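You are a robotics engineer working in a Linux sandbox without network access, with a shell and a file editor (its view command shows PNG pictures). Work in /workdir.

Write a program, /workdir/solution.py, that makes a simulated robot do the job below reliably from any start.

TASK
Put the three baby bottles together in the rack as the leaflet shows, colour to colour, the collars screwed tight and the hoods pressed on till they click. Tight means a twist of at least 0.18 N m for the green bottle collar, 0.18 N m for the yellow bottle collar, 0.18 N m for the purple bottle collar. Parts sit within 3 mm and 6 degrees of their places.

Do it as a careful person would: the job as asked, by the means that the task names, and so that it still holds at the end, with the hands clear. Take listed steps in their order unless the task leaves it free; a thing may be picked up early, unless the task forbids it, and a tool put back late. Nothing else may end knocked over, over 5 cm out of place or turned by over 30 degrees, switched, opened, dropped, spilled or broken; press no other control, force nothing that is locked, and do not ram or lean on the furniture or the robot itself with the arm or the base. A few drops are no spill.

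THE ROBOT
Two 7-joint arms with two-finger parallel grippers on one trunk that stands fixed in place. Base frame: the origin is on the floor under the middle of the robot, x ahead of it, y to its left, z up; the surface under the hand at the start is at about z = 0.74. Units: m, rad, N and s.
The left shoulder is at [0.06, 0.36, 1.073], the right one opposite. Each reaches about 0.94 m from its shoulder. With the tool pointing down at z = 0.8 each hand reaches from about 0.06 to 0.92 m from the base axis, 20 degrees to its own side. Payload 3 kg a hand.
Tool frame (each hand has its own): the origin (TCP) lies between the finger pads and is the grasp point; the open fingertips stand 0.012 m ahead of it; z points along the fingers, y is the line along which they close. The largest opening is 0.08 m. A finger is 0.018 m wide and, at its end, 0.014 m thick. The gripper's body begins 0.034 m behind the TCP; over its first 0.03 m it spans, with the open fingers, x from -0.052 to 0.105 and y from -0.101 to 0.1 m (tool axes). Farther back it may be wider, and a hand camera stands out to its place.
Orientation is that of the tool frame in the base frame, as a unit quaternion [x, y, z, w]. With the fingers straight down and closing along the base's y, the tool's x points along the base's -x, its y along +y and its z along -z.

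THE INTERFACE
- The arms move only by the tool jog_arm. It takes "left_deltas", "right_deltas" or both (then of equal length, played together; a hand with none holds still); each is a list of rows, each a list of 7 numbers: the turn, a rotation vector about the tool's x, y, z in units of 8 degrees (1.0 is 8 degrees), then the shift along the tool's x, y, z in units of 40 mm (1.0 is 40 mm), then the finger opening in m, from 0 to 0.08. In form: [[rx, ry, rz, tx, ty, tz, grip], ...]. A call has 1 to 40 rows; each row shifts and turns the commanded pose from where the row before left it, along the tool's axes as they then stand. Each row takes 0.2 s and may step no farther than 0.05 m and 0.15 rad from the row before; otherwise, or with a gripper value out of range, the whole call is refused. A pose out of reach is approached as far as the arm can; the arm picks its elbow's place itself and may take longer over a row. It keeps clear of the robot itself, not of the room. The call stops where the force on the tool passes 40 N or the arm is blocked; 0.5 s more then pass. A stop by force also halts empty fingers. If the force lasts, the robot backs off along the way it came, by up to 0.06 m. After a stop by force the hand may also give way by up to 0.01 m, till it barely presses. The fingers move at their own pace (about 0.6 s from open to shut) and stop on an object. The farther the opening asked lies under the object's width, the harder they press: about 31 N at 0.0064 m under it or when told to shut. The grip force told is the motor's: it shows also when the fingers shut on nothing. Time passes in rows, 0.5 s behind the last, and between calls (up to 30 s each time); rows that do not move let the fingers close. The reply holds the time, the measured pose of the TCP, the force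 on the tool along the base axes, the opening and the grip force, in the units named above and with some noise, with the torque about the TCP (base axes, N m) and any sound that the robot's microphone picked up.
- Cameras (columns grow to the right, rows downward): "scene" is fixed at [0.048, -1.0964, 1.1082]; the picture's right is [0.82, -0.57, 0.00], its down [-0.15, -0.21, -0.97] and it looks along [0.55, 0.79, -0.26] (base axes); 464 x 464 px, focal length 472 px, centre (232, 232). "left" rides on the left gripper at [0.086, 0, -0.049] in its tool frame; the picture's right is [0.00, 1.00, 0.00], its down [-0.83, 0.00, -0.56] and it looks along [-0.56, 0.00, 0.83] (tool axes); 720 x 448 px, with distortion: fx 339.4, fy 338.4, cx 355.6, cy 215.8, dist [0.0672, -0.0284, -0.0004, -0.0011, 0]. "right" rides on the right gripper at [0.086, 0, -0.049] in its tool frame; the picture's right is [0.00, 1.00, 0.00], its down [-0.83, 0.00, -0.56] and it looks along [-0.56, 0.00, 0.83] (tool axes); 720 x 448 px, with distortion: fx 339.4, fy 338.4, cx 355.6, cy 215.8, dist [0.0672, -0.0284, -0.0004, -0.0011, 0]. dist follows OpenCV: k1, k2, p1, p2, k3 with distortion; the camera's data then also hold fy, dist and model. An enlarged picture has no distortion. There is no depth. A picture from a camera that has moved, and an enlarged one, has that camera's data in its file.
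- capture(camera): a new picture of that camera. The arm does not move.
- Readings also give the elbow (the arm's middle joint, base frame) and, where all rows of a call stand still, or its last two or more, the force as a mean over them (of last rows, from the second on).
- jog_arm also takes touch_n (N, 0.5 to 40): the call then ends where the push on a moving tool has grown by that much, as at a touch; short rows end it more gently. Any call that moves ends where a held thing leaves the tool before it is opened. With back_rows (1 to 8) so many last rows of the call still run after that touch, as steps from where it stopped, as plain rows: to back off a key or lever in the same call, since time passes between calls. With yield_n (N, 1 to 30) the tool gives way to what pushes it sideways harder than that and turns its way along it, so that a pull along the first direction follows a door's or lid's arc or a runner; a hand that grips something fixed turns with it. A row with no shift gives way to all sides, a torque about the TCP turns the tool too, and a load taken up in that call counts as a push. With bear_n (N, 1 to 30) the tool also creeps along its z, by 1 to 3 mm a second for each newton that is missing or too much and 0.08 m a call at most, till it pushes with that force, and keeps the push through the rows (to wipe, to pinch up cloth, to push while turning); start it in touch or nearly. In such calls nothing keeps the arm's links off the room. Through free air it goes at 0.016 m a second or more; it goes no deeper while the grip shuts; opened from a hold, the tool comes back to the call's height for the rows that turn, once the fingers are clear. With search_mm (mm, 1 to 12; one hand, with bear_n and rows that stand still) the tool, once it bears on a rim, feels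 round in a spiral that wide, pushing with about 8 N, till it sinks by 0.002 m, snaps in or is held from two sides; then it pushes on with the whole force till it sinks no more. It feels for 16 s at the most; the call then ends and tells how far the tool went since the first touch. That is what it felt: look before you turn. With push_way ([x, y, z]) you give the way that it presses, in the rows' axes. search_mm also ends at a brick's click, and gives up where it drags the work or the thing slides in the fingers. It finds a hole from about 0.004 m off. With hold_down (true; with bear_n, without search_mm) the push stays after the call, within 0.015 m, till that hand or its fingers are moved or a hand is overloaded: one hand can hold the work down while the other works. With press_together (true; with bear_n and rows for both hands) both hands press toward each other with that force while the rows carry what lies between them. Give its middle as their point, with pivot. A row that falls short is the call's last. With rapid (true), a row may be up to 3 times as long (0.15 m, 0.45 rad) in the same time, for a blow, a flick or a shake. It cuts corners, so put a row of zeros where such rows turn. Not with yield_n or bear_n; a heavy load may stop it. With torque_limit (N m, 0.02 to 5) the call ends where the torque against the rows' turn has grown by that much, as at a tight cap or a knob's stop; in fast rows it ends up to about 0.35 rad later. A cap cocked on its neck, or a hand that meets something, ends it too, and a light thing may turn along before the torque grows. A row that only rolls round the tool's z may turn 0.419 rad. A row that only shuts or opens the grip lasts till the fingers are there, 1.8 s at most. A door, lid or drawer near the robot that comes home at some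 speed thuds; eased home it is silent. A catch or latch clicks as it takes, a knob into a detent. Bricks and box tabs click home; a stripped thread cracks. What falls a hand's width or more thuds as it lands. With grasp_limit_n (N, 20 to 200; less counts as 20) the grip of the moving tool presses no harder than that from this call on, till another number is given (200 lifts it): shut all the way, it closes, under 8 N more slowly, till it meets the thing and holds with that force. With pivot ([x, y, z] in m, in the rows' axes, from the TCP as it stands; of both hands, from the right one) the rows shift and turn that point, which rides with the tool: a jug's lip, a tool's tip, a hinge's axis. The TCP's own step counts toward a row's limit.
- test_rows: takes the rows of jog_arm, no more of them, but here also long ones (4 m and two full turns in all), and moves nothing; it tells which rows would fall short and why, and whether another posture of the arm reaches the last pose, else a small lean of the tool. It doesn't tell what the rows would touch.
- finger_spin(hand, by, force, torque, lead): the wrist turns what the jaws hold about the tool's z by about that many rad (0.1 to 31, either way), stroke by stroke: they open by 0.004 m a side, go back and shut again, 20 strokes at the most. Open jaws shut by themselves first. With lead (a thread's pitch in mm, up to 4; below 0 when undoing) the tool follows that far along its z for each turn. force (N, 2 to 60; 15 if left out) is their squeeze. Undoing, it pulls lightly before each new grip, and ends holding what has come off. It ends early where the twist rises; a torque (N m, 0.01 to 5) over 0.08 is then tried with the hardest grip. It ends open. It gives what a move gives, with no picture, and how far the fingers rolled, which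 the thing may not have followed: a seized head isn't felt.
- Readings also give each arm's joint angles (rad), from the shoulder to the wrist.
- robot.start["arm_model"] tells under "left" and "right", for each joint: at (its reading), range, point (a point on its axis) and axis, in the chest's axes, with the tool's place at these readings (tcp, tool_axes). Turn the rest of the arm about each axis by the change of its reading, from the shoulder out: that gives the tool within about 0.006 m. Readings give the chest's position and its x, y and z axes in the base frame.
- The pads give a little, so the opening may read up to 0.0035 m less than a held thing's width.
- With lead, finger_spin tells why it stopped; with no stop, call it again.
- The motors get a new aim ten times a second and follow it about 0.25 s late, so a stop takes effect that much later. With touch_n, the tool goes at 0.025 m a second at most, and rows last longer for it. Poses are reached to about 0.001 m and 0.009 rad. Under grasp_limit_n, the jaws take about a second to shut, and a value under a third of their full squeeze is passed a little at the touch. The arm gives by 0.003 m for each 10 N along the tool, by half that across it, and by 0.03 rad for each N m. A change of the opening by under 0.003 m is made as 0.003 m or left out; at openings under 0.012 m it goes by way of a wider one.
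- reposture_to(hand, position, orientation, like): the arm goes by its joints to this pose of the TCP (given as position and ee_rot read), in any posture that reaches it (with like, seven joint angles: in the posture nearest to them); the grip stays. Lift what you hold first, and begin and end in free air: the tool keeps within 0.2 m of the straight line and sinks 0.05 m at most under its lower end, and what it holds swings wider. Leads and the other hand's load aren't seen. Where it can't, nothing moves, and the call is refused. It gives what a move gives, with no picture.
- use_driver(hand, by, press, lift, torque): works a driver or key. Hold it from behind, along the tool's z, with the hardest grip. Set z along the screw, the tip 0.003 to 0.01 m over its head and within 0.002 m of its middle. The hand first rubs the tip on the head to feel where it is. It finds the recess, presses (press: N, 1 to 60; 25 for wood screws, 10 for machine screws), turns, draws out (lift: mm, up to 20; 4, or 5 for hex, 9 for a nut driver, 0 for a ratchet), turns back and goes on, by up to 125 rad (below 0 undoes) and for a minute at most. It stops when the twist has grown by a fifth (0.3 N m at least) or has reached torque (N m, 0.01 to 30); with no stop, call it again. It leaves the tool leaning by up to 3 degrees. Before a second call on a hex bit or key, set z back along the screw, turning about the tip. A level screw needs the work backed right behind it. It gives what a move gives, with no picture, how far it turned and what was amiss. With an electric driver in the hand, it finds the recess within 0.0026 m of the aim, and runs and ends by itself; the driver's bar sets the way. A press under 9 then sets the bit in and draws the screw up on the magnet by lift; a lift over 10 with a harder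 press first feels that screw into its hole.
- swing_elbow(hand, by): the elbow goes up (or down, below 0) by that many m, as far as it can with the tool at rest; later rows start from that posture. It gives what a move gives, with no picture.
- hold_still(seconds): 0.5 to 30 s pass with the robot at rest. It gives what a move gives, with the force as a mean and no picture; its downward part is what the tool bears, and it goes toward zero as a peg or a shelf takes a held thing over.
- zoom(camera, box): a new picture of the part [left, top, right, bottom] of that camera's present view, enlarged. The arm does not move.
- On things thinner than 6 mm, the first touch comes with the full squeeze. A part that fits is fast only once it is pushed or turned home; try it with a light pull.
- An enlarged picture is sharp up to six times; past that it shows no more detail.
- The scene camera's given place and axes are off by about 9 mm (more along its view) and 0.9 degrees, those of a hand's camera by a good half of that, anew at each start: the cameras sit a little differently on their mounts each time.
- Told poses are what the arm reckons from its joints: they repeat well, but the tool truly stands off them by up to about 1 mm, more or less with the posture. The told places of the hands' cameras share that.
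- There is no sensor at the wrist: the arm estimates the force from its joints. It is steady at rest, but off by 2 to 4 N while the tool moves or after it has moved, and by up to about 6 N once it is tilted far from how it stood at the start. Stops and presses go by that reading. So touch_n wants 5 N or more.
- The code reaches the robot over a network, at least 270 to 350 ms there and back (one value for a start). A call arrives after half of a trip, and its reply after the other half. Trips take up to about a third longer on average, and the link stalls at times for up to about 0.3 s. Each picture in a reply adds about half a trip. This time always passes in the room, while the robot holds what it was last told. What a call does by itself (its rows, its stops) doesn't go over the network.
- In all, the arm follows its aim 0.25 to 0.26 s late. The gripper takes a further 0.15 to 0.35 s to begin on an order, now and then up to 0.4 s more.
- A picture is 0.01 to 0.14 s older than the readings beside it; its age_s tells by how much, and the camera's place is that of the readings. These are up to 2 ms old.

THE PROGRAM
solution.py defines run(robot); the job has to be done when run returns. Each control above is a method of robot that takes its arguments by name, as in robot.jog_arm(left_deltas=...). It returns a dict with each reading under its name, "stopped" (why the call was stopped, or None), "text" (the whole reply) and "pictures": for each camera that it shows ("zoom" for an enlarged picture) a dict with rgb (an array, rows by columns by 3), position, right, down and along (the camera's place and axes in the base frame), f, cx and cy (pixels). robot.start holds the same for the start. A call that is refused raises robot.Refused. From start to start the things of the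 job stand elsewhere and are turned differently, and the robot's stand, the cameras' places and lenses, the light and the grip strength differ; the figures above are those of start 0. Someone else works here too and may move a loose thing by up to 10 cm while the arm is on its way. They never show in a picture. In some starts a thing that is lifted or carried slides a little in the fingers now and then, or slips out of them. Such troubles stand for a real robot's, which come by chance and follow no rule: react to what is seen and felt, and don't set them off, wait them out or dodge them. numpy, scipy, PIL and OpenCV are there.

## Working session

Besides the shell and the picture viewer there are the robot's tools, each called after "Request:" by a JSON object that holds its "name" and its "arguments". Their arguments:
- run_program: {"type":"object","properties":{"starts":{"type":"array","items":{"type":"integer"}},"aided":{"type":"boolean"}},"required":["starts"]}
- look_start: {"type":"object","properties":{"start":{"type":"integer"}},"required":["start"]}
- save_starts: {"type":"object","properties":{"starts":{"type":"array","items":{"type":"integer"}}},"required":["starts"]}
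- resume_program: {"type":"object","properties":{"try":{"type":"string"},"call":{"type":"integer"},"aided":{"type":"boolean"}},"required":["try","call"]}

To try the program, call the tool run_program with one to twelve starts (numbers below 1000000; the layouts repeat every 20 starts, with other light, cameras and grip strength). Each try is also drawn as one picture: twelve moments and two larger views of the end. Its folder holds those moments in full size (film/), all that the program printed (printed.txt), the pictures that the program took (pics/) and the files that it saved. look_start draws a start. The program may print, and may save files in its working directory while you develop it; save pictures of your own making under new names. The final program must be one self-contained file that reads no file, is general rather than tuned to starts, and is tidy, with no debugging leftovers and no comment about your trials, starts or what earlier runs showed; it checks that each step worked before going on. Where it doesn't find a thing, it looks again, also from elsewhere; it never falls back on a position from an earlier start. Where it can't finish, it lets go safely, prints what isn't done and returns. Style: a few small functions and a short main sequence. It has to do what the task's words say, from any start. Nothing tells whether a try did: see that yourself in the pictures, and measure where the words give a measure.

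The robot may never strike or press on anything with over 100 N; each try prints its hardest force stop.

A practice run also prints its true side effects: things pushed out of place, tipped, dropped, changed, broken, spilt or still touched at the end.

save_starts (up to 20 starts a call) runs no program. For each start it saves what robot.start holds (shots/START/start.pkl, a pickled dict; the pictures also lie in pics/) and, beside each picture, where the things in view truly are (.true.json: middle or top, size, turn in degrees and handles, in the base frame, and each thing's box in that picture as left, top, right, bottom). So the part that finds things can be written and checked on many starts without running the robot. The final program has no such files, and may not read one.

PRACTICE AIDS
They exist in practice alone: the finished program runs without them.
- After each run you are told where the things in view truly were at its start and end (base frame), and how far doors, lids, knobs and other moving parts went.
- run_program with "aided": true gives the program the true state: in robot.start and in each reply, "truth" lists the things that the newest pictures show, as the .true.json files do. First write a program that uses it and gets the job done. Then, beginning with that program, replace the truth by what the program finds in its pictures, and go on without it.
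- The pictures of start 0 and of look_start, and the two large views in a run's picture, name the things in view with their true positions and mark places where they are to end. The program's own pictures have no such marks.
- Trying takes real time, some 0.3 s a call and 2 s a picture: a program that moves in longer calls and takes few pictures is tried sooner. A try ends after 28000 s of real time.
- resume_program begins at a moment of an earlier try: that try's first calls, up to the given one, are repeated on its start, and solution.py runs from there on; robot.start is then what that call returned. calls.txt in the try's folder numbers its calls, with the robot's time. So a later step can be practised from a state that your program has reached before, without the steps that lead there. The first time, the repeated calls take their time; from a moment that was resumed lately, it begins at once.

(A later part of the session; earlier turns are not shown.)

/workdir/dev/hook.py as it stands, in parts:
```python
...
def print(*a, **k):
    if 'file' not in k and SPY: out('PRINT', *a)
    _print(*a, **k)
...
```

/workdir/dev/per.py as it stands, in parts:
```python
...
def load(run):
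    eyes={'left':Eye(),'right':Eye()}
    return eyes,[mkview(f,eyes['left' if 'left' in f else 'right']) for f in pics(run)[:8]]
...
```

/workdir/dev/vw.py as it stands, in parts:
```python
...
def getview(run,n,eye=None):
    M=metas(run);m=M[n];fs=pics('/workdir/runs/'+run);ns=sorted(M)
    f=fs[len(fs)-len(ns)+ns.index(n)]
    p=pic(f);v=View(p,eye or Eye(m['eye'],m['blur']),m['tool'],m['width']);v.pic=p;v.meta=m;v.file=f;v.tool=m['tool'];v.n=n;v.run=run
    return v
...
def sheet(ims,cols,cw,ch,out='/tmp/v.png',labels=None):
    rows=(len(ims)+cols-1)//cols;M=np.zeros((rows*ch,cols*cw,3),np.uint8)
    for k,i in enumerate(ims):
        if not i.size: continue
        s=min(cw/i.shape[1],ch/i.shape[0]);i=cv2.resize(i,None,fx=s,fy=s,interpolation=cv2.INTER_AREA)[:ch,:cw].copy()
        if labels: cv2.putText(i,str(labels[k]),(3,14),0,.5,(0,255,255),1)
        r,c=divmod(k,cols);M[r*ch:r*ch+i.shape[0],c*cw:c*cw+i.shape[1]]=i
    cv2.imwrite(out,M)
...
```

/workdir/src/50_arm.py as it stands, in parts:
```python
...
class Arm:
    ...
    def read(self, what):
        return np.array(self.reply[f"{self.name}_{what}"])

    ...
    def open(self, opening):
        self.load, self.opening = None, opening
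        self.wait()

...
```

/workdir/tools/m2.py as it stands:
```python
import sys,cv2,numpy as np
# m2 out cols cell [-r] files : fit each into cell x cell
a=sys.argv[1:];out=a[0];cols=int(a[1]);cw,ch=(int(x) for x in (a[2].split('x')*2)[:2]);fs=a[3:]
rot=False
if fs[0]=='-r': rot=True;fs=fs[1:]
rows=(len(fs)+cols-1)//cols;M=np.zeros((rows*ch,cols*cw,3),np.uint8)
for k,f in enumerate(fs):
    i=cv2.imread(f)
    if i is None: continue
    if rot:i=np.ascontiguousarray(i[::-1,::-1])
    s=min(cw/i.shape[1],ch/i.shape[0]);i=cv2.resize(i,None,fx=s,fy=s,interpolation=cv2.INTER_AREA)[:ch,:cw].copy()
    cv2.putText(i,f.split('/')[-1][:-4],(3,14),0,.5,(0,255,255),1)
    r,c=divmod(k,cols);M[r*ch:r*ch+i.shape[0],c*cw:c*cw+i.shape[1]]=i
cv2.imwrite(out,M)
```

```bash
cd /workdir; cut -c1-230 runs/026_start41/log.txt | grep -v "^\[.*follow\|picked" | head -150
```

```text
[30 74s] survey 18 [] [('rack', array([ 590.8, -199.7])), ('leaflet', array([ 678.2, -225.3])), ('stand', array([ 615.3, -510.3]))] [(array([2.2, 1.7, 4.3]), array([-1.7, -4.1,  4. ])), (array([  1.1,   0.6, -10.3]), array([ 0.8, 
[42 97s] grip green bottle [-0.1 -0.3  0.1] lean 0.1 sup 0.57/0.69 pic 42 err [-0.1 -0.3  0.3] tilt 0.5/1 | before err [-0.3 -0.2  0.4] tilt 0.4/1 [29.8 -0.2] w 34.7
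[46 102s] entry [-0.1  0.3 -4.6] F [-0.1  0.7 -0.8]
[47 106s] depth [-0.4  0.2  0.1] F [-1.8 -1.1  1.4]
[50 108s] inspect green bottle off [0.8 0.1 0. ] sup 0.65 seen 1.00 pic 50 err [ 0.7  0.4 -0. ] tilt 0.0/0
[64 133s] grip yellow bottle [-0.3  0.   0.3] lean -0.2 sup 0.62/0.61 pic 64 err [ 0.   0.  -0.3] tilt 0.3/0 | before err [-0.  0.  0.] tilt 0.1/0 [-30.   -0.1] w 34.3
[66 138s]   STOP stopped in row 6 (left hand): touch [] {'touch_n': 6} [0.56, 0.0802, 0.8524] [-1.4, 1.8, 1.8] 0.0343
[68 140s] passed yellow bottle left [-30.   -0.3] w 60.5
[81 164s] grip yellow bottle [-0.   0.2  0.8] lean 0.0 sup 0.47/0.61 pic 81 err [ 0.2 -0.1 -0.7] tilt 0.3/0 | before err [ 0.1 -0.2  0.1] tilt 0.2/0 [14.9 -0.1] w 34.7
[85 170s] entry [ 0.5  0.5 -3.7] F [ 2.  -0.1 -1. ]
[86 173s] depth [-1.2  0.2 -0. ] F [0.  0.6 2.4]
[89 176s] inspect yellow bottle off [ 0.7 -0.3  0. ] sup 0.53 seen 1.00 pic 89 err [0.6 0.  0. ] tilt 0.0/0
[103 200s] grip purple bottle [-0.2  0.5 -0.2] lean 0.1 sup 0.67/0.68 pic 103 err [-0.2  0.   0.3] tilt 0.3/0 | before err [-0.6 -0.1  0.1] tilt 0.5/0 [-30.3  -0.1] w 35.5
[107 207s] passed purple bottle left [-29.7  -0.4] w 60.5
[121 233s] grip purple bottle [0.1 0.7 0.7] lean 0.1 sup 0.52/0.71 pic 121 err [ 0.7 -0.2 -0.7] tilt 0.2/0 | before err [ 0.7 -0.8  0. ] tilt 0.1/0 [-0.5  0.2] w 33.5
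[125 238s] entry [-0.2 -0.2 -4.1] F [ 0.9 -1.7  0.8]
[126 241s] depth [-0.8 -0.2  0.1] F [0.4 1.3 4.7]
[130 245s] inspect purple bottle off [0.4 0.3 0. ] sup 0.68 seen 1.00 pic 130 err [ 0.2 -0.4 -0. ] tilt 0.0/0
[142 263s] grip green ring [0.  0.7 0.3] lean 0.1 sup 0.79/0.79 pic 142 err [-0.3  0.3 -0.8] tilt 0.3/0 yaw 89.8/90.0 | before err [ 0.4  0.4 -0.5] tilt 0.4/0 yaw 89.8/90.0 [89.8  0.2] w 51.1
[144 266s] entry [ 0.2  0.2 -8.9] F [ 0.2 -0.2  1.1]
[145 269s] depth [ 0.2 -0.5 -0.1] F [-3.4  0.8  2.3]
[148 272s] inspect green ring off [-0.4 -0.3  0. ] sup 0.76 seen 1.00 pic 148 err [0.  0.1 0. ] tilt 0.0/0 yaw 89.9/90.0
[160 292s] grip yellow ring [0.  0.  0.4] lean -0.1 sup 0.86/0.83 pic 160 err [ 0.3 -0.7 -0.5] tilt 0.4/0 yaw -90.1/-90.0 | before err [ 0.4 -0.7 -0.1] tilt 0.4/0 yaw -90.5/-90.0 [89.6 -0.2] w 51.1
[162 295s] entry [-0.2  0.  -8.7] F [ 0.7 -0.6  1. ]
[163 298s] depth [-0.  -0.2 -0.4] F [ 0.  -0.1  2.5]
[166 301s] inspect yellow ring off [0.3 0.2 0. ] sup 0.67 seen 1.00 pic 166 err [0.6 0.3 0. ] tilt 0.0/0 yaw -89.5/-90.0
[179 324s] grip purple ring [-0.4  0.3  0. ] lean 0.2 sup 0.86/0.85 pic 179 err [-0.8  0.2  0.2] tilt 0.2/0 yaw -30.1/150.0 | before err [-1.2  0.1  0.2] tilt 0.1/0 yaw -30.2/150.0 [-30.    0.4] w 51.1
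[184 332s] passed purple ring left [-29.9   0.4] w 72.2
[197 358s] grip purple ring [ 0.1 -0.6  0.6] lean -0.2 sup 0.78/0.80 pic 197 err [ 0.6  0.3 -0.4] tilt 0.6/0 yaw 89.6/-90.0 | before err [-0.1  0.3  0.1] tilt 0.5/0 yaw 89.8/-90.0 [89.6 -0.2] w 51.1
[201 364s] entry [ 1.   0.5 -3.9] F [2.1 0.9 0.8]
[202 366s] depth [-0.2 -0.7  0.3] F [ 0.9 -0.2  3.2]
[205 370s] inspect purple ring off [-0.2  0.6 -0. ] sup 0.75 seen 1.00 pic 205 err [-0.1  0.1 -0. ] tilt 0.0/0 yaw 90.1/-90.0
[217 390s] grip blue straw [ 0.4 -0.2  0.4] lean 0.6 sup 0.97/0.99 pic 217 err [ 0.5  1.1 -0.7] tilt 0.7/1 | before err [ 0.7  1.4 -0.2] tilt 0.3/1 [30.2 45. ] w 10.9
[221 398s] entry [-0.3  0.3 -3.4] F [-0.3  0.5  3. ]
[222 400s] depth [ 0.5 -0.3 -0.6] F [-0.1  0.4  3.9]
[225 403s] inspect blue straw off [-1.8 -0.3 -0. ] sup 0.53 seen 0.70 pic 225 err [-1.3 -0.9 -0. ] tilt 0.0/0
[238 430s] grip blue straw [-0.1  0.3 -0. ] lean -0.1 sup 1.00/1.00 pic 238 err [ 0.9  0.5 -0.9] tilt 79.5/80 | before err [ 0.8  0.2 -0.8] tilt 79.7/80 [ -0.1 -14.9] w 10.5
[242 437s] passed blue straw right [ -0.  -15.1] w 47.6
[254 454s] grip blue straw [ 0.2 -0.2  0.8] lean 0.4 sup 0.99/1.00 pic 254 err [ 0.8  0.3 -0.1] tilt 0.3/0 | before err [0.6 0.3 0.6] tilt 0.2/0 [14.9 45. ] w 10.9
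[258 462s] entry [-0.  -0.3 -3.5] F [0.1 1.2 0.5]
[259 465s] depth [-0.2 -1.2 -3.7] F [1.  2.4 1.1]
[260 466s] depth [-1.  -1.6 -0.3] F [-0.8  0.9  3.5]
[263 469s] inspect blue straw off [-0.8  0.8 -0. ] sup 0.46 seen 0.74 pic 263 err [-1.4 -0.1 -0. ] tilt 0.0/0
[276 493s] grip blue straw [-0.1 -1.   0.1] lean 0.2 sup 1.00/1.00 pic 276 err [-0.6 -0.2  0.3] tilt 80.4/79 | before err [-0.7  0.8  0.3] tilt 80.3/79 [-0.2 -0.6] w 10.9
[278 497s]   STOP stopped in row 6 (right hand): touch [] {'touch_n': 6} [0.5297, 0.12, 0.7593] [2.4, 1.6, 1.2] 0.0109
[280 500s] passed blue straw right [ 0.1 -0.3] w 48.0
[292 518s] grip blue straw [ 0.4 -0.4  0.8] lean 0.5 sup 0.98/1.00 pic 292 err [ 0.5 -0.4 -1.2] tilt 0.7/1 | before err [ 0.5  0.  -0.3] tilt 0.3/1 [ 0.1 44.7] w 10.9
[296 526s] entry [-0.  -0.4 -4.6] F [0.1 0.8 0.7]
[297 527s] depth [ -0.8   0.4 -20.2] F [-0.7 -0.5 -0.8]
[298 530s] depth [-1.5 -0.6 -9.8] F [-1.2  1.6  1. ]
[300 544s] depth [-2.3 -0.5 -0.3] F [-0.6  1.8  6.3]
[304 548s] inspect blue straw off [-0.5  0.5  0. ] sup 0.48 seen 0.72 pic 304 err [-1.5  0.   0. ] tilt 0.0/0
[316 567s] grip beige teat [ 0.4 -0.  -0.3] lean 0.5 sup 0.60/0.57 pic 316 err [ 0.2 -0.1 -0. ] tilt 0.8/0 | before err [ 0.3  0.  -0.3] tilt 0.4/0 [30.1 -0.1] w 23.0
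[320 572s] entry [ 0.1  0.1 -4.3] F [ 2.6  1.6 -0.3]
[321 574s] depth [-0.3 -0.1  0.4] F [2.5 2.5 3.1]
[324 577s] inspect beige teat off [0.2 0.5 0. ] sup 0.98 seen 0.99 pic 324 err [ 0.4  0.7 -0. ] tilt 0.0/0
[336 594s] grip beige teat [ 0.1  0.5 -1.1] lean -0.8 sup 0.68/0.43 pic 336 err [ 0.3 -0.5  1. ] tilt 0.8/0 | before err [ 0.8 -1.  -0.1] tilt 0.2/0 [14.7 -0.2] w 23.8
[340 600s] entry [ 0.8 -0.5 -4.1] F [-0.3 -0.3 -0.5]
[341 602s] depth [-0.3  0.4 -0. ] F [-0.6  2.2  2.9]
[344 605s] inspect beige teat off [ 0.3 -0.   0. ] sup 0.91 seen 0.99 pic 344 err [ 0.1 -0.3 -0. ] tilt 0.0/0
[356 623s] grip SLID beige teat [ 2.   0.2 -2. ] lean -0.6 sup 0.78/0.34 pic 356 err [-1.1 -0.2  1.4] tilt 0.4/0 | before err [ 1.1 -0.4 -0.6] tilt 0.3/0 [0. 0.] w 23.0
[360 628s] entry [ 0.3  0.1 -4.2] F [-0.6  0.5  0.4]
[361 630s] depth [-0.1 -0.2 -0.5] F [1.5 1.3 3.8]
[364 634s] inspect beige teat off [1.8 0.3 0. ] sup 0.77 seen 0.99 pic 364 err [0.5 0.2 0. ] tilt 0.0/0
[376 653s] grip green collar [-0.5 -0.4 -0. ] lean -0.2 sup 1.00/1.00 pic 376 err [ 0.6 -0.2  0. ] tilt 0.5/0 | before err [ 0.1 -0.1  0. ] tilt 0.3/0 [30.   0.5] w 46.8
[380 659s] entry [ 0.1  0.3 -3.6] F [ 1.5  1.2 -0.2]
[381 662s]   STOP stopped in row 7 (right hand): touch [] {'touch_n': 8} [0.5899, -0.0742, 0.8761] [0.1, 2.7, 1.6] 0.0468
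[381 662s] depth [ 0.3 -0.3  0.3] F [0.1 2.7 1.6]
[384 665s] inspect green collar off [-0.7  0.2  0. ] sup 0.40 seen 0.99 pic 384 err [-0.3 -0.2 -0. ] tilt 0.0/0
[390 682s] stroke green turned 270 [] left 4.7 [591.1 -74.5 882.4] [-0.4  2.5 18.7] w 41.3
[398 697s]   STOP stopped in row 4 (right hand): the torque grew by the amount asked [] {'bear_n': 18, 'torque_limit': 0.3} [0.5918, -0.0743, 0.8826] [-2.0, -0.1, 1.2] 0.0413
[407 708s] stroke green turned 112 [10.  0. 14.  3.  1. 11.  7. -3.] left 3.8 [593.2 -73.2 879.8] [-2.8 -1.7 26.6] w 41.0
[416 721s]   STOP stopped in row 3 (right hand): the torque grew by the amount asked [] {'bear_n': 26, 'torque_limit': 0.3} [0.5931, -0.0737, 0.8811] [0.8, -0.5, 4.6] 0.041
[425 732s] stroke green turned 63 [ -6. -13.  -5.  -9.   0. -13. -10.  -2.] left 3.3 [594.9 -72.7 879.7] [-2.2 -4.9 26.2] w 41.0
[434 748s]   STOP stopped in row 12 (right hand): the force on the tool passed its limit at 40 N (the readings are from after the stop) [] {'bear_n': 26, 'torque_limit': 0.3} [0.5935, -0.0744, 0.8774] [0.0, 0.9, 1.4] 0.041
[436 751s]   STOP stopped in row 1 (right hand): the force on the tool passed its limit at 41 N (the readings are from after the stop) [] {'bear_n': 26} [0.5945, -0.0746, 0.8772] [-0.3, 0.5, -0.5] 0.041
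[443 758s] stroke green turned 296 [-4.  0. -3. 16. -1.  2. -1. 12.] left 0.8 [595.  -74.9 876.4] [-8.1 -1.8 25.6] w 41.0
[452 775s]   STOP stopped in row 6 (right hand): the torque grew by the amount asked [] {'bear_n': 26, 'torque_limit': 0.3} [0.5927, -0.073, 0.8761] [-0.1, -0.7, 4.0] 0.041
[461 786s] stroke green turned 155 [42. 54. 42. 26. 32. 17. 34. 50.] left 0.0 [594.4 -72.1 874.5] [-0.8  1.5 25.7] w 41.0
[467 793s] handles green ring [593.7 -73.9 827. ] sup 0.23 seen 1.00 pic 467 err [-0.3  0.1 -0. ] tilt 0.0/0 yaw 35.4/46.0
[476 807s] handles green ring [590.4 -76.2 827. ] sup 0.57 seen 1.00 pic 476 err [ 0.4 -0.2 -0. ] tilt 0.0/0 yaw 99.7/-80.0
[485 819s] handles green ring [591. -76. 827.] sup 0.57 seen 1.00 pic 485 err [-0.  0. -0.] tilt 0.0/0 yaw 90.1/-89.0
[497 840s] grip yellow collar [-0.1  0.5  0.3] lean -0.2 sup 0.99/1.00 pic 497 err [ 0.6  0.1 -0.6] tilt 0.3/0 | before err [ 0.8 -0.4 -0.3] tilt 0.2/0 [29.5  0.2] w 46.8
[501 846s] entry [-0.   0.3 -3.6] F [1.4 1.2 3.5]
[502 849s] depth [-0.4  0.3 -0.3] F [ 0.5 -1.4 -0.3]
[505 852s] inspect yellow collar off [1.7 0.6 0. ] sup 0.41 seen 0.99 pic 505 err [-0.3  0.2 -0. ] tilt 0.0/0
[511 869s] stroke yellow turned 270 [] left 4.8 [ 593.6 -198.8  882.7] [-3.1 -1.  19.3] w 42.1
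[520 886s] stroke yellow turned 270 [] left 2.5 [ 593.8 -198.8  880.5] [-2.3 -1.5 16.5] w 42.1
[528 903s] stroke yellow turned 270 [] left 0.3 [ 594.4 -198.4  876.3] [-5.  -2.3 25.5] w 42.1
[537 918s]   STOP stopped in row 4 (right hand): the torque grew by the amount asked [] {'bear_n': 26, 'torque_limit': 0.3} [0.594, -0.199, 0.876] [-0.7, -0.1, 4.5] 0.0417
[546 929s] stroke yellow turned 120 [50. 64. 64. 50. 60. 81. 76. 68.] left 0.0 [ 593.7 -200.1  874.5] [-9.3 -9.  29.9] w 41.0
[552 936s] handles yellow ring [ 591.6 -198.2  827. ] sup 0.49 seen 1.00 pic 552 err [-0.4 -0.2 -0. ] tilt 0.0/0 yaw 54.6/-124.0
[561 950s] handles yellow ring [ 593.6 -198.4  827. ] sup 0.54 seen 1.00 pic 561 err [ 0.6  0.6 -0. ] tilt 0.0/0 yaw 91.1/91.0
[573 968s] grip purple collar [-0.2  0.1  0.2] lean -0.2 sup 0.99/1.00 pic 573  | before  [29.9 -0.1] w 46.0
[577 974s] entry [-0.1 -0.8 -3.3] F [1.4 1.  0.6]
[578 977s]   STOP stopped in row 7 (right hand): touch [] {'touch_n': 8} [0.5916, -0.3238, 0.8815] [0.2, 0.4, -0.2] 0.046
[578 977s] depth [-0.2 -0.3 -5.7] F [ 0.2  0.4 -0.2]
[579 978s]   STOP stopped in row 3 (right hand): touch [] {'touch_n': 10} [0.592, -0.3243, 0.879] [-0.9, 0.4, 0.7] 0.046
[579 978s] depth [-0.5  0.1 -3.2] F [-0.9  0.4  0.7]
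[582 981s] inspect purple collar off [3.1 1.3 0. ] sup 0.25 seen 0.99 pic 582 
[582 981s] PRINT Trouble: the purple collar doesn't sit in its place
[586 986s] PRINT Trouble: the purple collar isn't where it was
[593 1002s] PRINT Trouble: there is no way to take the purple collar
[593 1002s] PRINT Trouble: there is no way to take the purple collar
[593 1002s] PRINT Trouble: there is no way to take the purple collar
[593 1002s] PRINT Trouble: there is no way to take the purple collar
[605 1020s] grip green hood [-0.2 -0.4  0.2] lean 0.8 sup 0.87/0.90 pic 605 err [ 0.3 -0.5 -0.5] tilt 1.0/0 | before err [-0.3 -0.4 -0.3] tilt 0.2/0 [29.8  0.1] w 45.2
[609 1027s] entry [ 0.6  0.2 -3.9] F [1.7 1.1 1.9]
[610 1029s]   STOP stopped in row 4 (right hand): touch [] {'touch_n': 6} [0.5893, -0.0745, 0.8975] [1.4, 0.5, 1.7] 0.0484
[611 1031s]   note None ['heard: snap'] {'bear_n': 22, 'grasp_limit_n': 22} [0.5917, -0.0744, 0.8885] [0.4, -1.5, 22.8] 0.0484
[616 1036s] inspect green hood off [2.1 0.5 0. ] sup 0.50 seen 0.99 pic 616 err [-0.1  0.2 -0. ] tilt 0.0/0
[628 1056s] grip SLID yellow hood [-1.4 -0.2  2.1] lean 0.3 sup 0.81/0.84 pic 628 err [ 1.3  0.7 -1.8] tilt 0.7/0 | before err [-0.2  0.2  0.3] tilt 0.3/0 [15.4  0.2] w 44.9
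[632 1063s] entry [ 0.4  0.4 -4. ] F [-0.4 -0.6  0.7]
[633 1066s]   STOP stopped in row 9 (right hand): touch [] {'touch_n': 6} [0.5911, -0.1988, 0.8914] [0.9, 0.8, 3.5] 0.0484
[634 1068s]   note None ['heard: snap'] {'bear_n': 22, 'grasp_limit_n': 22} [0.5933, -0.1986, 0.8883] [-1.2, 0.1, 23.4] 0.0484
[639 1073s] inspect yellow hood off [0.2 0.5 0. ] sup 0.27 seen 0.99 pic 639 err [-0.6 -0.4 -0. ] tilt 0.0/0
[640 1078s] PRINT Not done: the purple bottle, from its collar on
[640 1078s] end real 1510 cpu 32
```

```bash
cd /workdir; for s in 46 49; do echo == $s; cut -c1-210 runs/026_start$s/log.txt | grep -B7 -A2 "PRINT" ; done
```

```text
== 46
[396 686s] depth [ -1.   -1.4 -13.8] F [-2.  -0.6  7.3]
[397 703s]   note None ['the right tool went since the first touch: [0.0018, 0.0004, -0.0004]'] {'bear_n': 8, 'search_mm': 3} [0.5971, -0.2716, 0.8932] [-1.6, -1.0, 7.3] 0.0242
[399 706s]   STOP stopped in row 4 (right hand): touch [] {'touch_n': 10} [0.5974, -0.2721, 0.8937] [-1.5, -0.5, 4.6] 0.0234
[399 706s] depth [ -3.2  -1.2 -13.8] F [-1.5 -0.5  4.6]
[401 725s]   note None ['the right tool went since the first touch: [0.0002, 0.0004, -0.0008]'] {'bear_n': 8, 'search_mm': 3} [0.5947, -0.2725, 0.8932] [-0.9, -1.6, 5.4] 0.0242
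[403 728s]   STOP stopped in row 4 (right hand): touch [] {'touch_n': 10} [0.5956, -0.2722, 0.8938] [-0.6, -1.5, 5.5] 0.0234
[403 728s] depth [ -1.3  -1.  -13.9] F [-0.6 -1.5  5.5]
[404 729s] PRINT Trouble: the beige teat doesn't go into its place
[406 732s]   note None ['heard: thud'] {} [0.595, -0.2727, 0.9238] [-0.4, -1.1, -0.1] 0.06
[410 735s] follow beige teat [ 598.4 -268.1  931. ] sup 0.09 seen 0.99 pic 410 err [   8.4 -118.1   44. ] tilt 0.7/0
[410 735s] PRINT Trouble: the beige teat isn't where it was
[437 800s] PRINT Trouble: no teat for the purple bottle is to be seen
[464 865s] PRINT Trouble: no teat for the purple bottle is to be seen
[470 883s] PRINT Trouble: there is no way to take the beige teat
[470 883s] PRINT Trouble: there is no way to take the beige teat
[473 888s] follow green collar [435.8 -78.  750. ] sup 0.99 seen 0.99 pic 473 err [-0.2 -1.   0. ] tilt 0.0/0
[479 898s] picked green collar right [29.9  0.1] w 46.1
--
[594 1073s] picked yellow collar right [44.7  0.3] w 46.1
[597 1076s] grip yellow collar [-0.2  0.1  0.3] lean -0.2 sup 0.98/0.99 pic 597 err [-0.3 -0.9 -0.4] tilt 0.1/0 | before err [-0.4 -1.  -0.1] tilt 0.2/0 [30.5 -0. ] w 46.1
[599 1081s] entry [-0.  -0.3 -8.9] F [ 0.3 -3.4 -0.9]
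[600 1083s]   STOP stopped in row 9 (right hand): touch [] {'touch_n': 8} [0.5896, -0.1516, 0.8808] [-0.2, -0.6, -0.2] 0.0459
[600 1083s] depth [-0.3  0.1 -4.6] F [-0.2 -0.6 -0.2]
[601 1085s] depth [-0.8 -0.2 -2.1] F [ 0.6 -0.2  4.2]
[605 1089s] inspect yellow collar off [3.2 0.6 0. ] sup 0.20 seen 0.99 pic 605 err [ 1.6 -0.7 -3. ] tilt 0.0/11
[605 1089s] PRINT Trouble: the yellow collar doesn't sit in its place
[611 1100s] follow yellow collar [ 579.3 -154.1  879.8] sup 0.44 seen 0.99 pic 611 err [-11.7  -4.1   7.8] tilt 11.1/11
[611 1100s] PRINT Trouble: the yellow collar isn't where it was
[638 1164s] PRINT Trouble: no collar for the yellow bottle is to be seen
[664 1230s] PRINT Trouble: no collar for the yellow bottle is to be seen
[690 1296s] PRINT Trouble: no collar for the yellow bottle is to be seen
[716 1363s] PRINT Trouble: no collar for the yellow bottle is to be seen
[720 1372s] follow green hood [ 478.5 -428.2  764. ] sup 0.91 seen 0.99 pic 720 err [-0.5 -0.2  0. ] tilt 0.0/0
[726 1382s] picked green hood right [-15.2   0. ] w 44.3
[729 1387s] grip SLID green hood [-0.   0.2  1.3] lean 2.1 sup 0.88/0.83 pic 729 err [ 0.2 -0.1 -0.7] tilt 2.3/0 | before err [-0.5 -0.6  0.7] tilt 0.5/0 [30.1 -0.1] w 44.3
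[733 1393s] entry [-0.1  0.7 -3.8] F [-0.9 -0.3 -2.3]
[734 1395s]   STOP stopped in row 5 (right hand): touch [] {'touch_n': 6} [0.5904, -0.0259, 0.8959] [-1.6, -0.8, -0.8] 0.0467
[735 1398s]   note None ['heard: snap'] {'bear_n': 22, 'grasp_limit_n': 22} [0.5936, -0.0244, 0.882] [0.6, -4.6, 17.7] 0.0467
[740 1403s] inspect green hood off [ 2.6  0.6 -0. ] sup 0.51 seen 0.99 pic 740 err [ 0.2 -0.3 -0. ] tilt 0.0/0
[741 1409s] PRINT Not done: the purple bottle, from its teat on
[741 1409s] PRINT Not done: the yellow bottle, from its collar on
[741 1409s] end real 1609 cpu 89
== 49
[163 307s] inspect yellow ring off [-0.2 -0.1  0. ] sup 0.63 seen 1.00 pic 163 err [-0.1 -0.4  0. ] tilt 0.0/0 yaw 90.3/-90.0
[168 319s] follow purple ring [670.8 313.6 765. ] sup 0.90 seen 1.00 pic 168 err [-0.2  0.6  0. ] tilt 0.0/0 yaw 6.6/-173.0
[174 329s] picked purple ring left [6.5 0. ] w 50.9
[176 332s] grip purple ring [-0.6  0.6 -0.2] lean -0.1 sup 0.86/0.87 pic 176 err [ 0.8 -0.3 -0.5] tilt 0.6/1 yaw -29.8/150.0 | before err [-0.  -0.5 -0.7] tilt 0.5/1 yaw -30.0/150.0 [-30.    0.3] w 50.9
[178 337s]   STOP stopped in row 7 (left hand): touch [] {'touch_n': 6} [0.5209, -0.0003, 0.7907] [-2.1, 1.3, 0.2] 0.0509
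[180 339s] passed purple ring left [-29.9  -0.1] w 71.8
[184 352s] follow purple ring [520.    0.  765.1] sup 0.00 seen 1.00 pic 184 err [ 161.  -589.  -329.9] tilt 0.3/0 yaw -30.0/-180.0
[184 352s] PRINT Trouble: the purple ring isn't where it was
[212 423s] PRINT Trouble: no ring for the purple bottle is to be seen
[238 493s] PRINT Trouble: no ring for the purple bottle is to be seen
[264 565s] PRINT Trouble: no ring for the purple bottle is to be seen
[291 636s] PRINT Trouble: no ring for the purple bottle is to be seen
[317 706s] PRINT Trouble: no ring for the purple bottle is to be seen
[321 720s] follow blue straw [ 839.1 -660.4  751.2] sup 1.00 seen 0.99 pic 321 err [ 0.1 -0.4 -0.8] tilt 79.2/80
[327 730s] picked blue straw right [173.3 -44.2] w 10.6
--
[536 1066s] handles green ring [742.7 -75.3 827. ] sup 0.45 seen 1.00 pic 536 err [-0.3  0.7 -0. ] tilt 0.0/0 yaw 90.3/-90.0
[539 1070s] follow yellow collar [502.  124.5 750. ] sup 1.00 seen 0.99 pic 539 err [1.  0.5 0. ] tilt 0.0/0
[545 1080s] picked yellow collar right [44.9 -0.2] w 46.4
[548 1085s] grip yellow collar [0.4 0.2 0.3] lean -0.1 sup 1.00/1.00 pic 548 err [ 0.9  0.4 -0.1] tilt 0.6/0 | before err [1.4 0.4 0.2] tilt 0.5/0 [30.2  0.2] w 46.4
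[552 1092s] entry [ 0.4 -0.8 -4.6] F [-0.5  2.1  0.4]
[553 1094s] depth [-0.8 -0.1 -2.1] F [-1.2  2.3  6.4]
[557 1098s] inspect yellow collar off [ 3.5  0.8 -0. ] sup 0.22 seen 0.99 pic 557 err [ 3.7  1.2 -4. ] tilt 0.0/11
[557 1098s] PRINT Trouble: the yellow collar doesn't sit in its place
[561 1103s] follow yellow collar [ 731.  -201.   878.9] sup 0.38 seen 0.99 pic 561 err [-11.   -2.    5.9] tilt 5.6/11
[561 1103s] PRINT Trouble: the yellow collar isn't where it was
[588 1169s] PRINT Trouble: no collar for the yellow bottle is to be seen
[614 1237s] PRINT Trouble: no collar for the yellow bottle is to be seen
[640 1305s] PRINT Trouble: no collar for the yellow bottle is to be seen
[666 1376s] PRINT Trouble: no collar for the yellow bottle is to be seen
[670 1387s] follow green hood [ 630.1 -324.5  764. ] sup 0.71 seen 0.99 pic 670 err [0.1 0.5 0. ] tilt 0.0/0
[676 1397s] picked green hood right [-15.1   0. ] w 45.2
[679 1401s] grip SLID green hood [ 0.9  1.1 -1.3] lean 1.1 sup 0.69/0.81 pic 679 err [-0.7 -0.2  0.6] tilt 1.3/0 | before err [ 0.2 -0.8 -0.7] tilt 0.2/0 [30.  -0.1] w 45.2
[681 1405s] entry [ 0.2 -0.  -8.8] F [-1.5  2.4  0. ]
[682 1408s]   STOP stopped in row 9 (right hand): touch [] {'touch_n': 6} [0.7427, -0.0757, 0.8907] [1.0, 2.5, 2.6] 0.0475
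[683 1411s]   note None ['heard: snap'] {'bear_n': 22, 'grasp_limit_n': 22} [0.7439, -0.0751, 0.8863] [0.3, 0.9, 23.6] 0.0471
[688 1416s] inspect green hood off [2.  0.6 0. ] sup 0.43 seen 0.99 pic 688 err [-0.1  0.8 -0. ] tilt 0.0/0
[690 1423s] PRINT Not done: the purple bottle, from its ring on
[690 1423s] PRINT Not done: the yellow bottle, from its collar on
[690 1423s] end real 1537 cpu 129
```

```bash
cd /workdir; ls runs/026_start49 runs/026_start49/film; sed -n 172,186p runs/026_start49/calls.txt | cut -c1-400
```

```text
runs/026_start49:
calls.txt
film
film.png
log.txt
pics
printed.txt
solution.py
views.pkl

runs/026_start49/film:
00_0s.png
01_42s.png
02_102s.png
03_170s.png
04_242s.png
05_332s.png
06_470s.png
07_656s.png
08_855s.png
09_1056s.png
10_1237s.png
11_1423s.png
172 326.9 s jog_arm
173 327.3 s capture
174 329.1 s jog_arm
175 332.3 s jog_arm
176 332.6 s capture
177 334.0 s jog_arm
178 336.6 s jog_arm
179 337.9 s jog_arm
180 339.4 s jog_arm
181 345.5 s jog_arm
182 345.9 s test_rows
183 351.5 s jog_arm
184 351.9 s capture
185 353.8 s jog_arm
186 359.0 s jog_arm
```

```bash
cd /workdir; for s in 47 56 51; do echo == $s; cut -c1-210 runs/026_start$s/log.txt | grep -B5 -A1 "PRINT" ; done
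```

```text
== 47
[66 149s] depth [-0.7 -0.3 -0.3] F [-0.5  0.3  4. ]
[69 152s] inspect green bottle off [ 0.9 -0.2  0. ] sup 0.66 seen 1.00 pic 69 err [0.1 1.  0. ] tilt 0.0/0
[75 166s] follow yellow bottle [854.7 100.4 799. ] sup 0.59 seen 1.00 pic 75 err [-0.3 -0.6  0. ] tilt 0.0/0
[81 176s] picked yellow bottle left [-14.9  15.1] w 33.8
[82 178s]   STOP stopped in row 5 (left hand): the held thing left the tool [] {} [0.8018, 0.0815, 0.9763] [1.2, 1.6, 0.4] 0.0
[82 178s] PRINT Trouble: the yellow bottle left the fingers
[95 210s] follow yellow bottle [855.6  99.1 799. ] sup 0.60 seen 1.00 pic 95 err [-0.4 -0.9  0. ] tilt 0.0/0
--
[186 368s] inspect green ring off [-1.1  0.   0. ] sup 0.66 seen 1.00 pic 186 err [-0.3  1.   0. ] tilt 0.0/0 yaw 89.9/90.0
[191 380s] follow yellow ring [650.3 346.3 765. ] sup 0.88 seen 1.00 pic 191 err [-1.7 -1.7  0. ] tilt 0.0/0 yaw 38.0/-142.0
[197 390s] picked yellow ring left [37.9 -0. ] w 51.0
[199 393s] grip yellow ring [-0.2  0.3  0.5] lean 0.2 sup 0.87/0.84 pic 199 err [-2.4  0.1 -0.5] tilt 0.1/0 yaw 0.2/-180.0 | before err [-2.5 -0.2 -0. ] tilt 0.3/0 yaw 0.2/-180.0 [0.2 0.2] w 51.0
[200 396s]   STOP stopped in row 1 (left hand): the held thing left the tool [] {} [0.5795, -0.0391, 0.8014] [0.4, -0.3, -0.8] 0.0409
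[200 396s] PRINT Trouble: the yellow ring left the fingers
[211 422s] follow yellow ring [580.3 -68.8 758.6] sup 0.68 seen 1.00 pic 211 err [-0.7  1.2  0.6] tilt 70.1/70 yaw -180.0/180.0
[213 427s]   STOP stopped in row 8 (right hand): touch [] {'touch_n': 9} [0.5804, -0.047, 0.7878] [-2.4, 1.0, 3.3] 0.0718
[213 427s] PRINT Trouble: the hand met something over the yellow ring
[217 431s] follow yellow ring [580.2 -68.8 758.7] sup 0.70 seen 1.00 pic 217 err [-0.8  1.2  0.7] tilt 70.2/70 yaw 179.9/180.0
[219 435s]   STOP stopped in row 8 (right hand): touch [] {'touch_n': 9} [0.5809, -0.047, 0.7876] [-2.9, -0.4, 1.7] 0.0718
[219 435s] PRINT Trouble: the hand met something over the yellow ring
[223 439s] follow yellow ring [580.6 -69.2 758.9] sup 0.68 seen 1.00 pic 223 err [-0.4  0.8  0.9] tilt 70.1/70 yaw 179.9/180.0
[225 443s]   STOP stopped in row 8 (right hand): touch [] {'touch_n': 9} [0.5805, -0.0469, 0.7878] [-1.9, -0.9, 2.8] 0.0718
[225 443s] PRINT Trouble: the hand met something over the yellow ring
[229 447s] follow yellow ring [580.1 -69.1 758.5] sup 0.70 seen 1.00 pic 229 err [-0.9  0.9  0.5] tilt 70.2/70 yaw 179.9/180.0
[231 452s]   STOP stopped in row 8 (right hand): touch [] {'touch_n': 9} [0.5805, -0.047, 0.7875] [-1.7, 0.0, 1.6] 0.0718
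[231 452s] PRINT Trouble: the hand met something over the yellow ring
[235 455s] follow yellow ring [580.4 -69.5 758.5] sup 0.69 seen 1.00 pic 235 err [-0.6  0.5  0.5] tilt 70.2/70 yaw 179.9/180.0
[237 460s]   STOP stopped in row 8 (right hand): touch [] {'touch_n': 9} [0.5807, -0.0474, 0.7874] [-0.2, 0.0, 2.8] 0.0718
[237 460s] PRINT Trouble: the hand met something over the yellow ring
[241 465s] follow purple ring [599.1 163.8 765. ] sup 0.82 seen 1.00 pic 241 err [-0.9  0.8 -0. ] tilt 0.0/0 yaw 20.6/21.0
--
[611 1075s] grip SLID purple hood [ 1.8  0.5 -2.1] lean 1.7 sup 0.93/0.90 pic 611  | before  [ 0.2 -0.1] w 44.9
[615 1082s] entry [-0.1  0.1 -3.8] F [-0.6  0.   4.3]
[616 1085s]   STOP stopped in row 8 (right hand): touch [] {'touch_n': 6} [0.7422, -0.2748, 0.8906] [-0.3, -0.8, 5.0] 0.0479
[617 1087s]   note None ['heard: snap'] {'bear_n': 22, 'grasp_limit_n': 22} [0.7437, -0.2747, 0.8881] [-3.0, -2.2, 23.2] 0.0479
[622 1092s] inspect purple hood off [ 2.8 -0.4  0. ] sup 0.49 seen 0.99 pic 622 
[623 1097s] PRINT Not done: the yellow bottle, from its ring on
[623 1097s] end real 1482 cpu 35
== 56
[102 192s] grip purple bottle [-0.2  0.2 -0.3] lean 0.0 sup 0.60/0.79 pic 102 err [-0.1 -0.3  0.2] tilt 0.3/1 | before err [-0.3 -0.5 -0.1] tilt 0.3/1 [0.3 0.1] w 34.6
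[106 197s] entry [-0.2 -0.2 -4.6] F [ 0.3 -0.8  1.6]
[107 200s] depth [-0.6 -0.6  0.1] F [-1.2 -0.3  5.7]
[111 204s] inspect purple bottle off [ 0.2 -0.3  0. ] sup 0.69 seen 1.00 pic 111 err [-0.1  0.2  0. ] tilt 0.0/0
[114 209s] follow green ring [371.9 -34.6 765. ] sup 0.86 seen 1.00 pic 114 err [-0.1 -0.6  0. ] tilt 0.0/0 yaw 90.1/90.0
[118 217s] PRINT Trouble: the jaws stopped at 0 mm on the green ring
[123 222s] follow green ring [371.9 -34.6 765. ] sup 0.00 seen 1.00 pic 123 err [-66.1  18.4   7. ] tilt 0.0/70 yaw 90.1/88.0
[123 222s] PRINT Trouble: the green ring isn't where it was
[132 238s] follow green ring [438.  -52.9 759. ] sup 0.72 seen 1.00 pic 132 err [-0.   0.1  1. ] tilt 70.4/70 yaw 88.2/88.0
[134 242s]   STOP stopped in row 8 (right hand): touch [] {'touch_n': 9} [0.4594, -0.0531, 0.7881] [-0.4, -0.3, 1.6] 0.0718
[134 242s] PRINT Trouble: the hand met something over the green ring
[138 246s] follow green ring [437.8 -52.8 759. ] sup 0.71 seen 1.00 pic 138 err [-0.2  0.2  1. ] tilt 70.2/70 yaw 88.2/88.0
[140 250s]   STOP stopped in row 8 (right hand): touch [] {'touch_n': 9} [0.46, -0.0527, 0.7879] [-0.5, 0.1, 0.9] 0.0718
[140 250s] PRINT Trouble: the hand met something over the green ring
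[144 254s] follow green ring [437.2 -53.2 758.9] sup 0.71 seen 1.00 pic 144 err [ 0.2 -0.2  0.9] tilt 70.4/70 yaw 88.4/88.0
[146 258s]   STOP stopped in row 8 (right hand): touch [] {'touch_n': 9} [0.4583, -0.0537, 0.7882] [0.2, -0.3, 0.7] 0.0718
[146 258s] PRINT Trouble: the hand met something over the green ring
[150 261s] follow green ring [436.4 -53.7 759. ] sup 0.71 seen 1.00 pic 150 err [0.4 0.3 1. ] tilt 70.3/70 yaw 88.7/89.0
[152 266s]   STOP stopped in row 8 (right hand): touch [] {'touch_n': 9} [0.4578, -0.0544, 0.7882] [-0.1, -1.5, 2.1] 0.0718
[152 266s] PRINT Trouble: the hand met something over the green ring
[156 273s] follow yellow ring [398.2 236.9 765. ] sup 0.77 seen 1.00 pic 156 err [ 0.2 -0.1 -0. ] tilt 0.0/0 yaw 143.1/143.0
--
[526 870s] grip SLID purple hood [ 0.7 -0.2 -1.1] lean 0.1 sup 0.84/0.83 pic 526  | before  [0.2 0.3] w 45.2
[530 877s] entry [ 0.3 -0.7 -3.1] F [ 0.  -0.4  0.3]
[531 878s]   STOP stopped in row 3 (right hand): touch [] {'touch_n': 6} [0.5925, -0.3237, 0.8979] [-0.2, -0.1, 1.7] 0.0475
[533 883s]   note None ['heard: snap'] {'bear_n': 26, 'grasp_limit_n': 26} [0.5939, -0.3255, 0.886] [-0.7, -2.9, 23.6] 0.0467
[538 888s] inspect purple hood off [ 1.   0.7 -0. ] sup 0.54 seen 0.99 pic 538 
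[539 893s] PRINT Not done: the green bottle, from its ring on
[539 893s] end real 1325 cpu 26
== 51
[197 338s] grip purple ring [-0.1 -0.5  0.4] lean 0.1 sup 0.85/0.86 pic 197 err [ 0.9  1.2 -1.6] tilt 0.4/0 yaw -89.8/-90.0 | before err [ 0.4  1.2 -1.2] tilt 0.2/0 yaw -89.9/-90.0 [90. -0.] w 51.1
[201 343s] entry [ 0.6  0.1 -4.1] F [-1.   1.2  0.5]
[202 346s] depth [ 0.1 -0.4 -0.6] F [-2.  -0.1  5.1]
[206 350s] inspect purple ring off [-0.1 -0.3  0. ] sup 0.69 seen 1.00 pic 206 err [ 0.7  0.9 -0. ] tilt 0.0/0 yaw -89.9/-90.0
[209 353s] follow blue straw [ 669.7 -455.8  775.5] sup 0.29 seen 0.99 pic 209 err [-18.3 -24.8  -0.5] tilt 45.5/47
[209 353s] PRINT Trouble: the blue straw isn't where it was
[213 358s] follow blue straw [ 435.6 -602.7  752.3] sup 0.98 seen 0.99 pic 213 err [1.6 0.3 0.3] tilt 79.2/80
--
[266 442s] depth [ 0.4  0.1 -0.3] F [-2.2  0.   6. ]
[270 445s] inspect blue straw off [ 0.2  0.7 -0. ] sup 0.48 seen 0.67 pic 270 err [ 0.3  0.8 -0. ] tilt 0.0/0
[278 466s] follow blue straw [ 689.1 -430.   775.6] sup 1.00 seen 0.97 pic 278 err [ 1.1  1.  -0.4] tilt 47.0/47
[284 475s] picked blue straw right [187.6  -0.1] w 10.7
[286 477s]   STOP stopped in row 7 (right hand): the held thing left the tool ['heard: thud'] {} [0.6441, -0.4195, 0.9959] [-0.3, -0.7, 0.8] 0.0
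[286 477s] PRINT Trouble: the blue straw left the fingers
[314 544s] PRINT Trouble: no straw for the purple bottle is to be seen
[340 609s] PRINT Trouble: no straw for the purple bottle is to be seen
[366 673s] PRINT Trouble: no straw for the purple bottle is to be seen
[392 736s] PRINT Trouble: no straw for the purple bottle is to be seen
[418 799s] PRINT Trouble: no straw for the purple bottle is to be seen
[422 810s] follow beige teat [ 477.1 -222.4  759. ] sup 0.99 seen 0.99 pic 422 err [1.1 1.6 0. ] tilt 0.0/0
--
[674 1190s] grip yellow hood [ 0.2  0.1 -1. ] lean 0.7 sup 0.95/0.98 pic 674 err [0.4 1.  0.5] tilt 0.6/0 | before err [ 0.3  0.8 -0.5] tilt 0.1/0 [14.8  0.1] w 45.1
[678 1196s] entry [-0.5 -0.6 -3.8] F [-3.2 -0.1  0. ]
[679 1199s]   STOP stopped in row 8 (right hand): touch [] {'touch_n': 6} [0.5941, -0.1478, 0.8916] [-1.8, -0.4, 1.6] 0.0481
[680 1201s]   note None ['heard: snap'] {'bear_n': 22, 'grasp_limit_n': 22} [0.5957, -0.1478, 0.8887] [-4.6, -0.6, 21.4] 0.0481
[685 1206s] inspect yellow hood off [0.5 0.1 0. ] sup 0.41 seen 0.99 pic 685 err [ 1.1  0.8 -0. ] tilt 0.0/0
[686 1211s] PRINT Not done: the purple bottle, from its straw on
[686 1211s] end real 1479 cpu 81
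```

```bash
cd /workdir; python tools/m2.py /tmp/v.png 2 720x540 runs/026_start49/film/05_332s.png runs/026_start49/film/06_470s.png; python dev/vw.py 026_start49 176 184 -f; cp /tmp/v.png /tmp/v2.png;  python tools/m2.py /tmp/v.png 2 720x540 runs/026_start49/film/05_332s.png runs/026_start49/film/06_470s.png; python - <<'E'
import pickle
M=pickle.load(open('/workdir/runs/026_start49/views.pkl','rb'))
for n in sorted(M):
    if 165<n<215:
        print(n,M[n]['hand'],[(x['centre'],x.get('tilt'),x['yaw']) for x in M[n]['truth'] if 'purple' in x['name'] and 'ring' in x['name']])
M=pickle.load(open('/workdir/runs/026_start56/views.pkl','rb'))
for n in sorted(M):
    if 105<n<135:
        print(n,M[n]['hand'],M[n]['tool'][:3,3].round(3),[(x['centre'],x.get('tilt'),x['yaw']) for x in M[n]['truth'] if 'green' in x['name'] and 'ring' in x['name']])
E
```

```text
168 left [([0.671, 0.313, 0.765], 0, -173.0)]
173 left [([0.67, 0.314, 0.765], 0, -173.0)]
176 left [([0.52, 0.0, 0.796], 1, 150.0)]
184 right [([0.359, 0.589, 1.095], 0, -180.0)]
188 right [([0.359, 0.589, 1.095], 0, -180.0)]
190 right [([0.359, 0.589, 1.095], 0, -180.0)]
192 right [([0.359, 0.589, 1.095], 0, -180.0)]
194 right [([0.359, 0.589, 1.095], 0, -180.0)]
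196 right [([0.359, 0.588, 1.095], 0, -180.0)]
198 right [([0.362, 0.046, 0.093], 57, -176.0)]
200 right [([0.35, -0.515, 0.018], 70, 78.0)]
202 right [([0.35, -0.515, 0.018], 70, 78.0)]
206 left [([0.35, -0.515, 0.018], 70, 78.0)]
208 left [([0.35, -0.515, 0.018], 70, 78.0)]
210 left [([0.35, -0.515, 0.018], 70, 78.0)]
212 left [([0.35, -0.515, 0.018], 70, 78.0)]
111 right [ 0.591 -0.325  0.911] [([0.372, -0.034, 0.765], 0, 90.0)]
114 right [ 0.372 -0.035  0.85 ] [([0.372, -0.034, 0.765], 0, 90.0)]
123 right [ 0.372 -0.034  0.85 ] [([0.438, -0.053, 0.758], 70, 88.0)]
127 right [ 0.375 -0.135  1.12 ] [([0.438, -0.053, 0.758], 70, 88.0)]
129 right [ 0.272 -0.037  1.12 ] [([0.438, -0.053, 0.758], 70, 88.0)]
132 right [ 0.46  -0.054  0.831] [([0.438, -0.053, 0.758], 70, 88.0)]
```

View /tmp/v2.png

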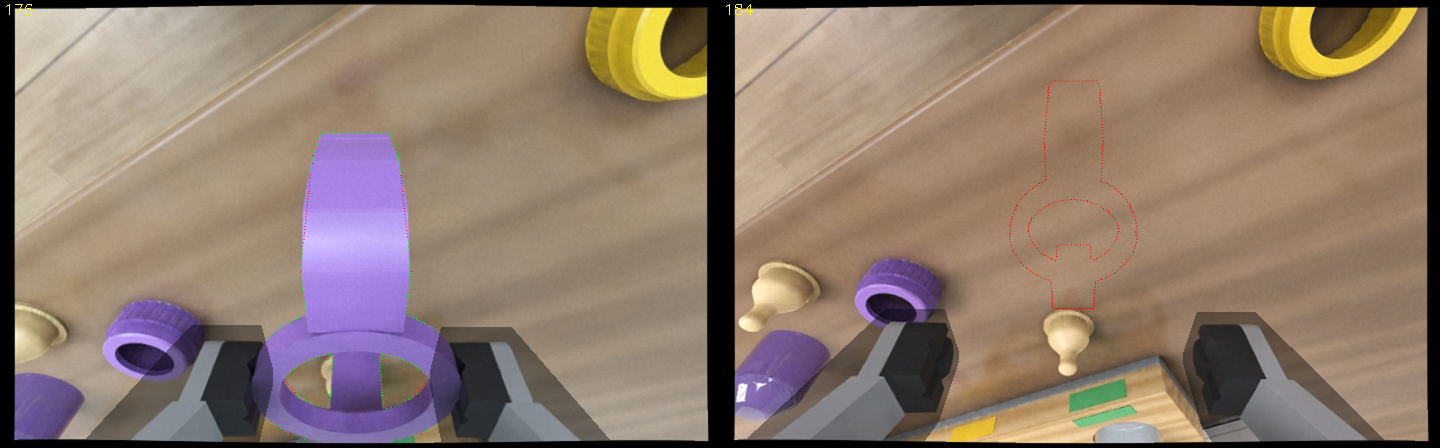

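```bash
cd /workdir; python - <<'E'
exec(open('/workdir/dev/vw.py').read())
ims=[]
for run,n in (('026_start49',184),('026_start49',188),('026_start49',192),('026_start49',176),('026_start56',114),('026_start56',123)):
    v=getview(run,n); rgb=np.asarray(v.pic['rgb']).astype('f4')
    im=(255*(rgb/255)**0.55).astype('u1')[...,::-1]
    ims.append(im[280:448,130:300] if n in (184,176) else im)
sheet(ims,3,500,400)
E
```

```text
(no output)
```

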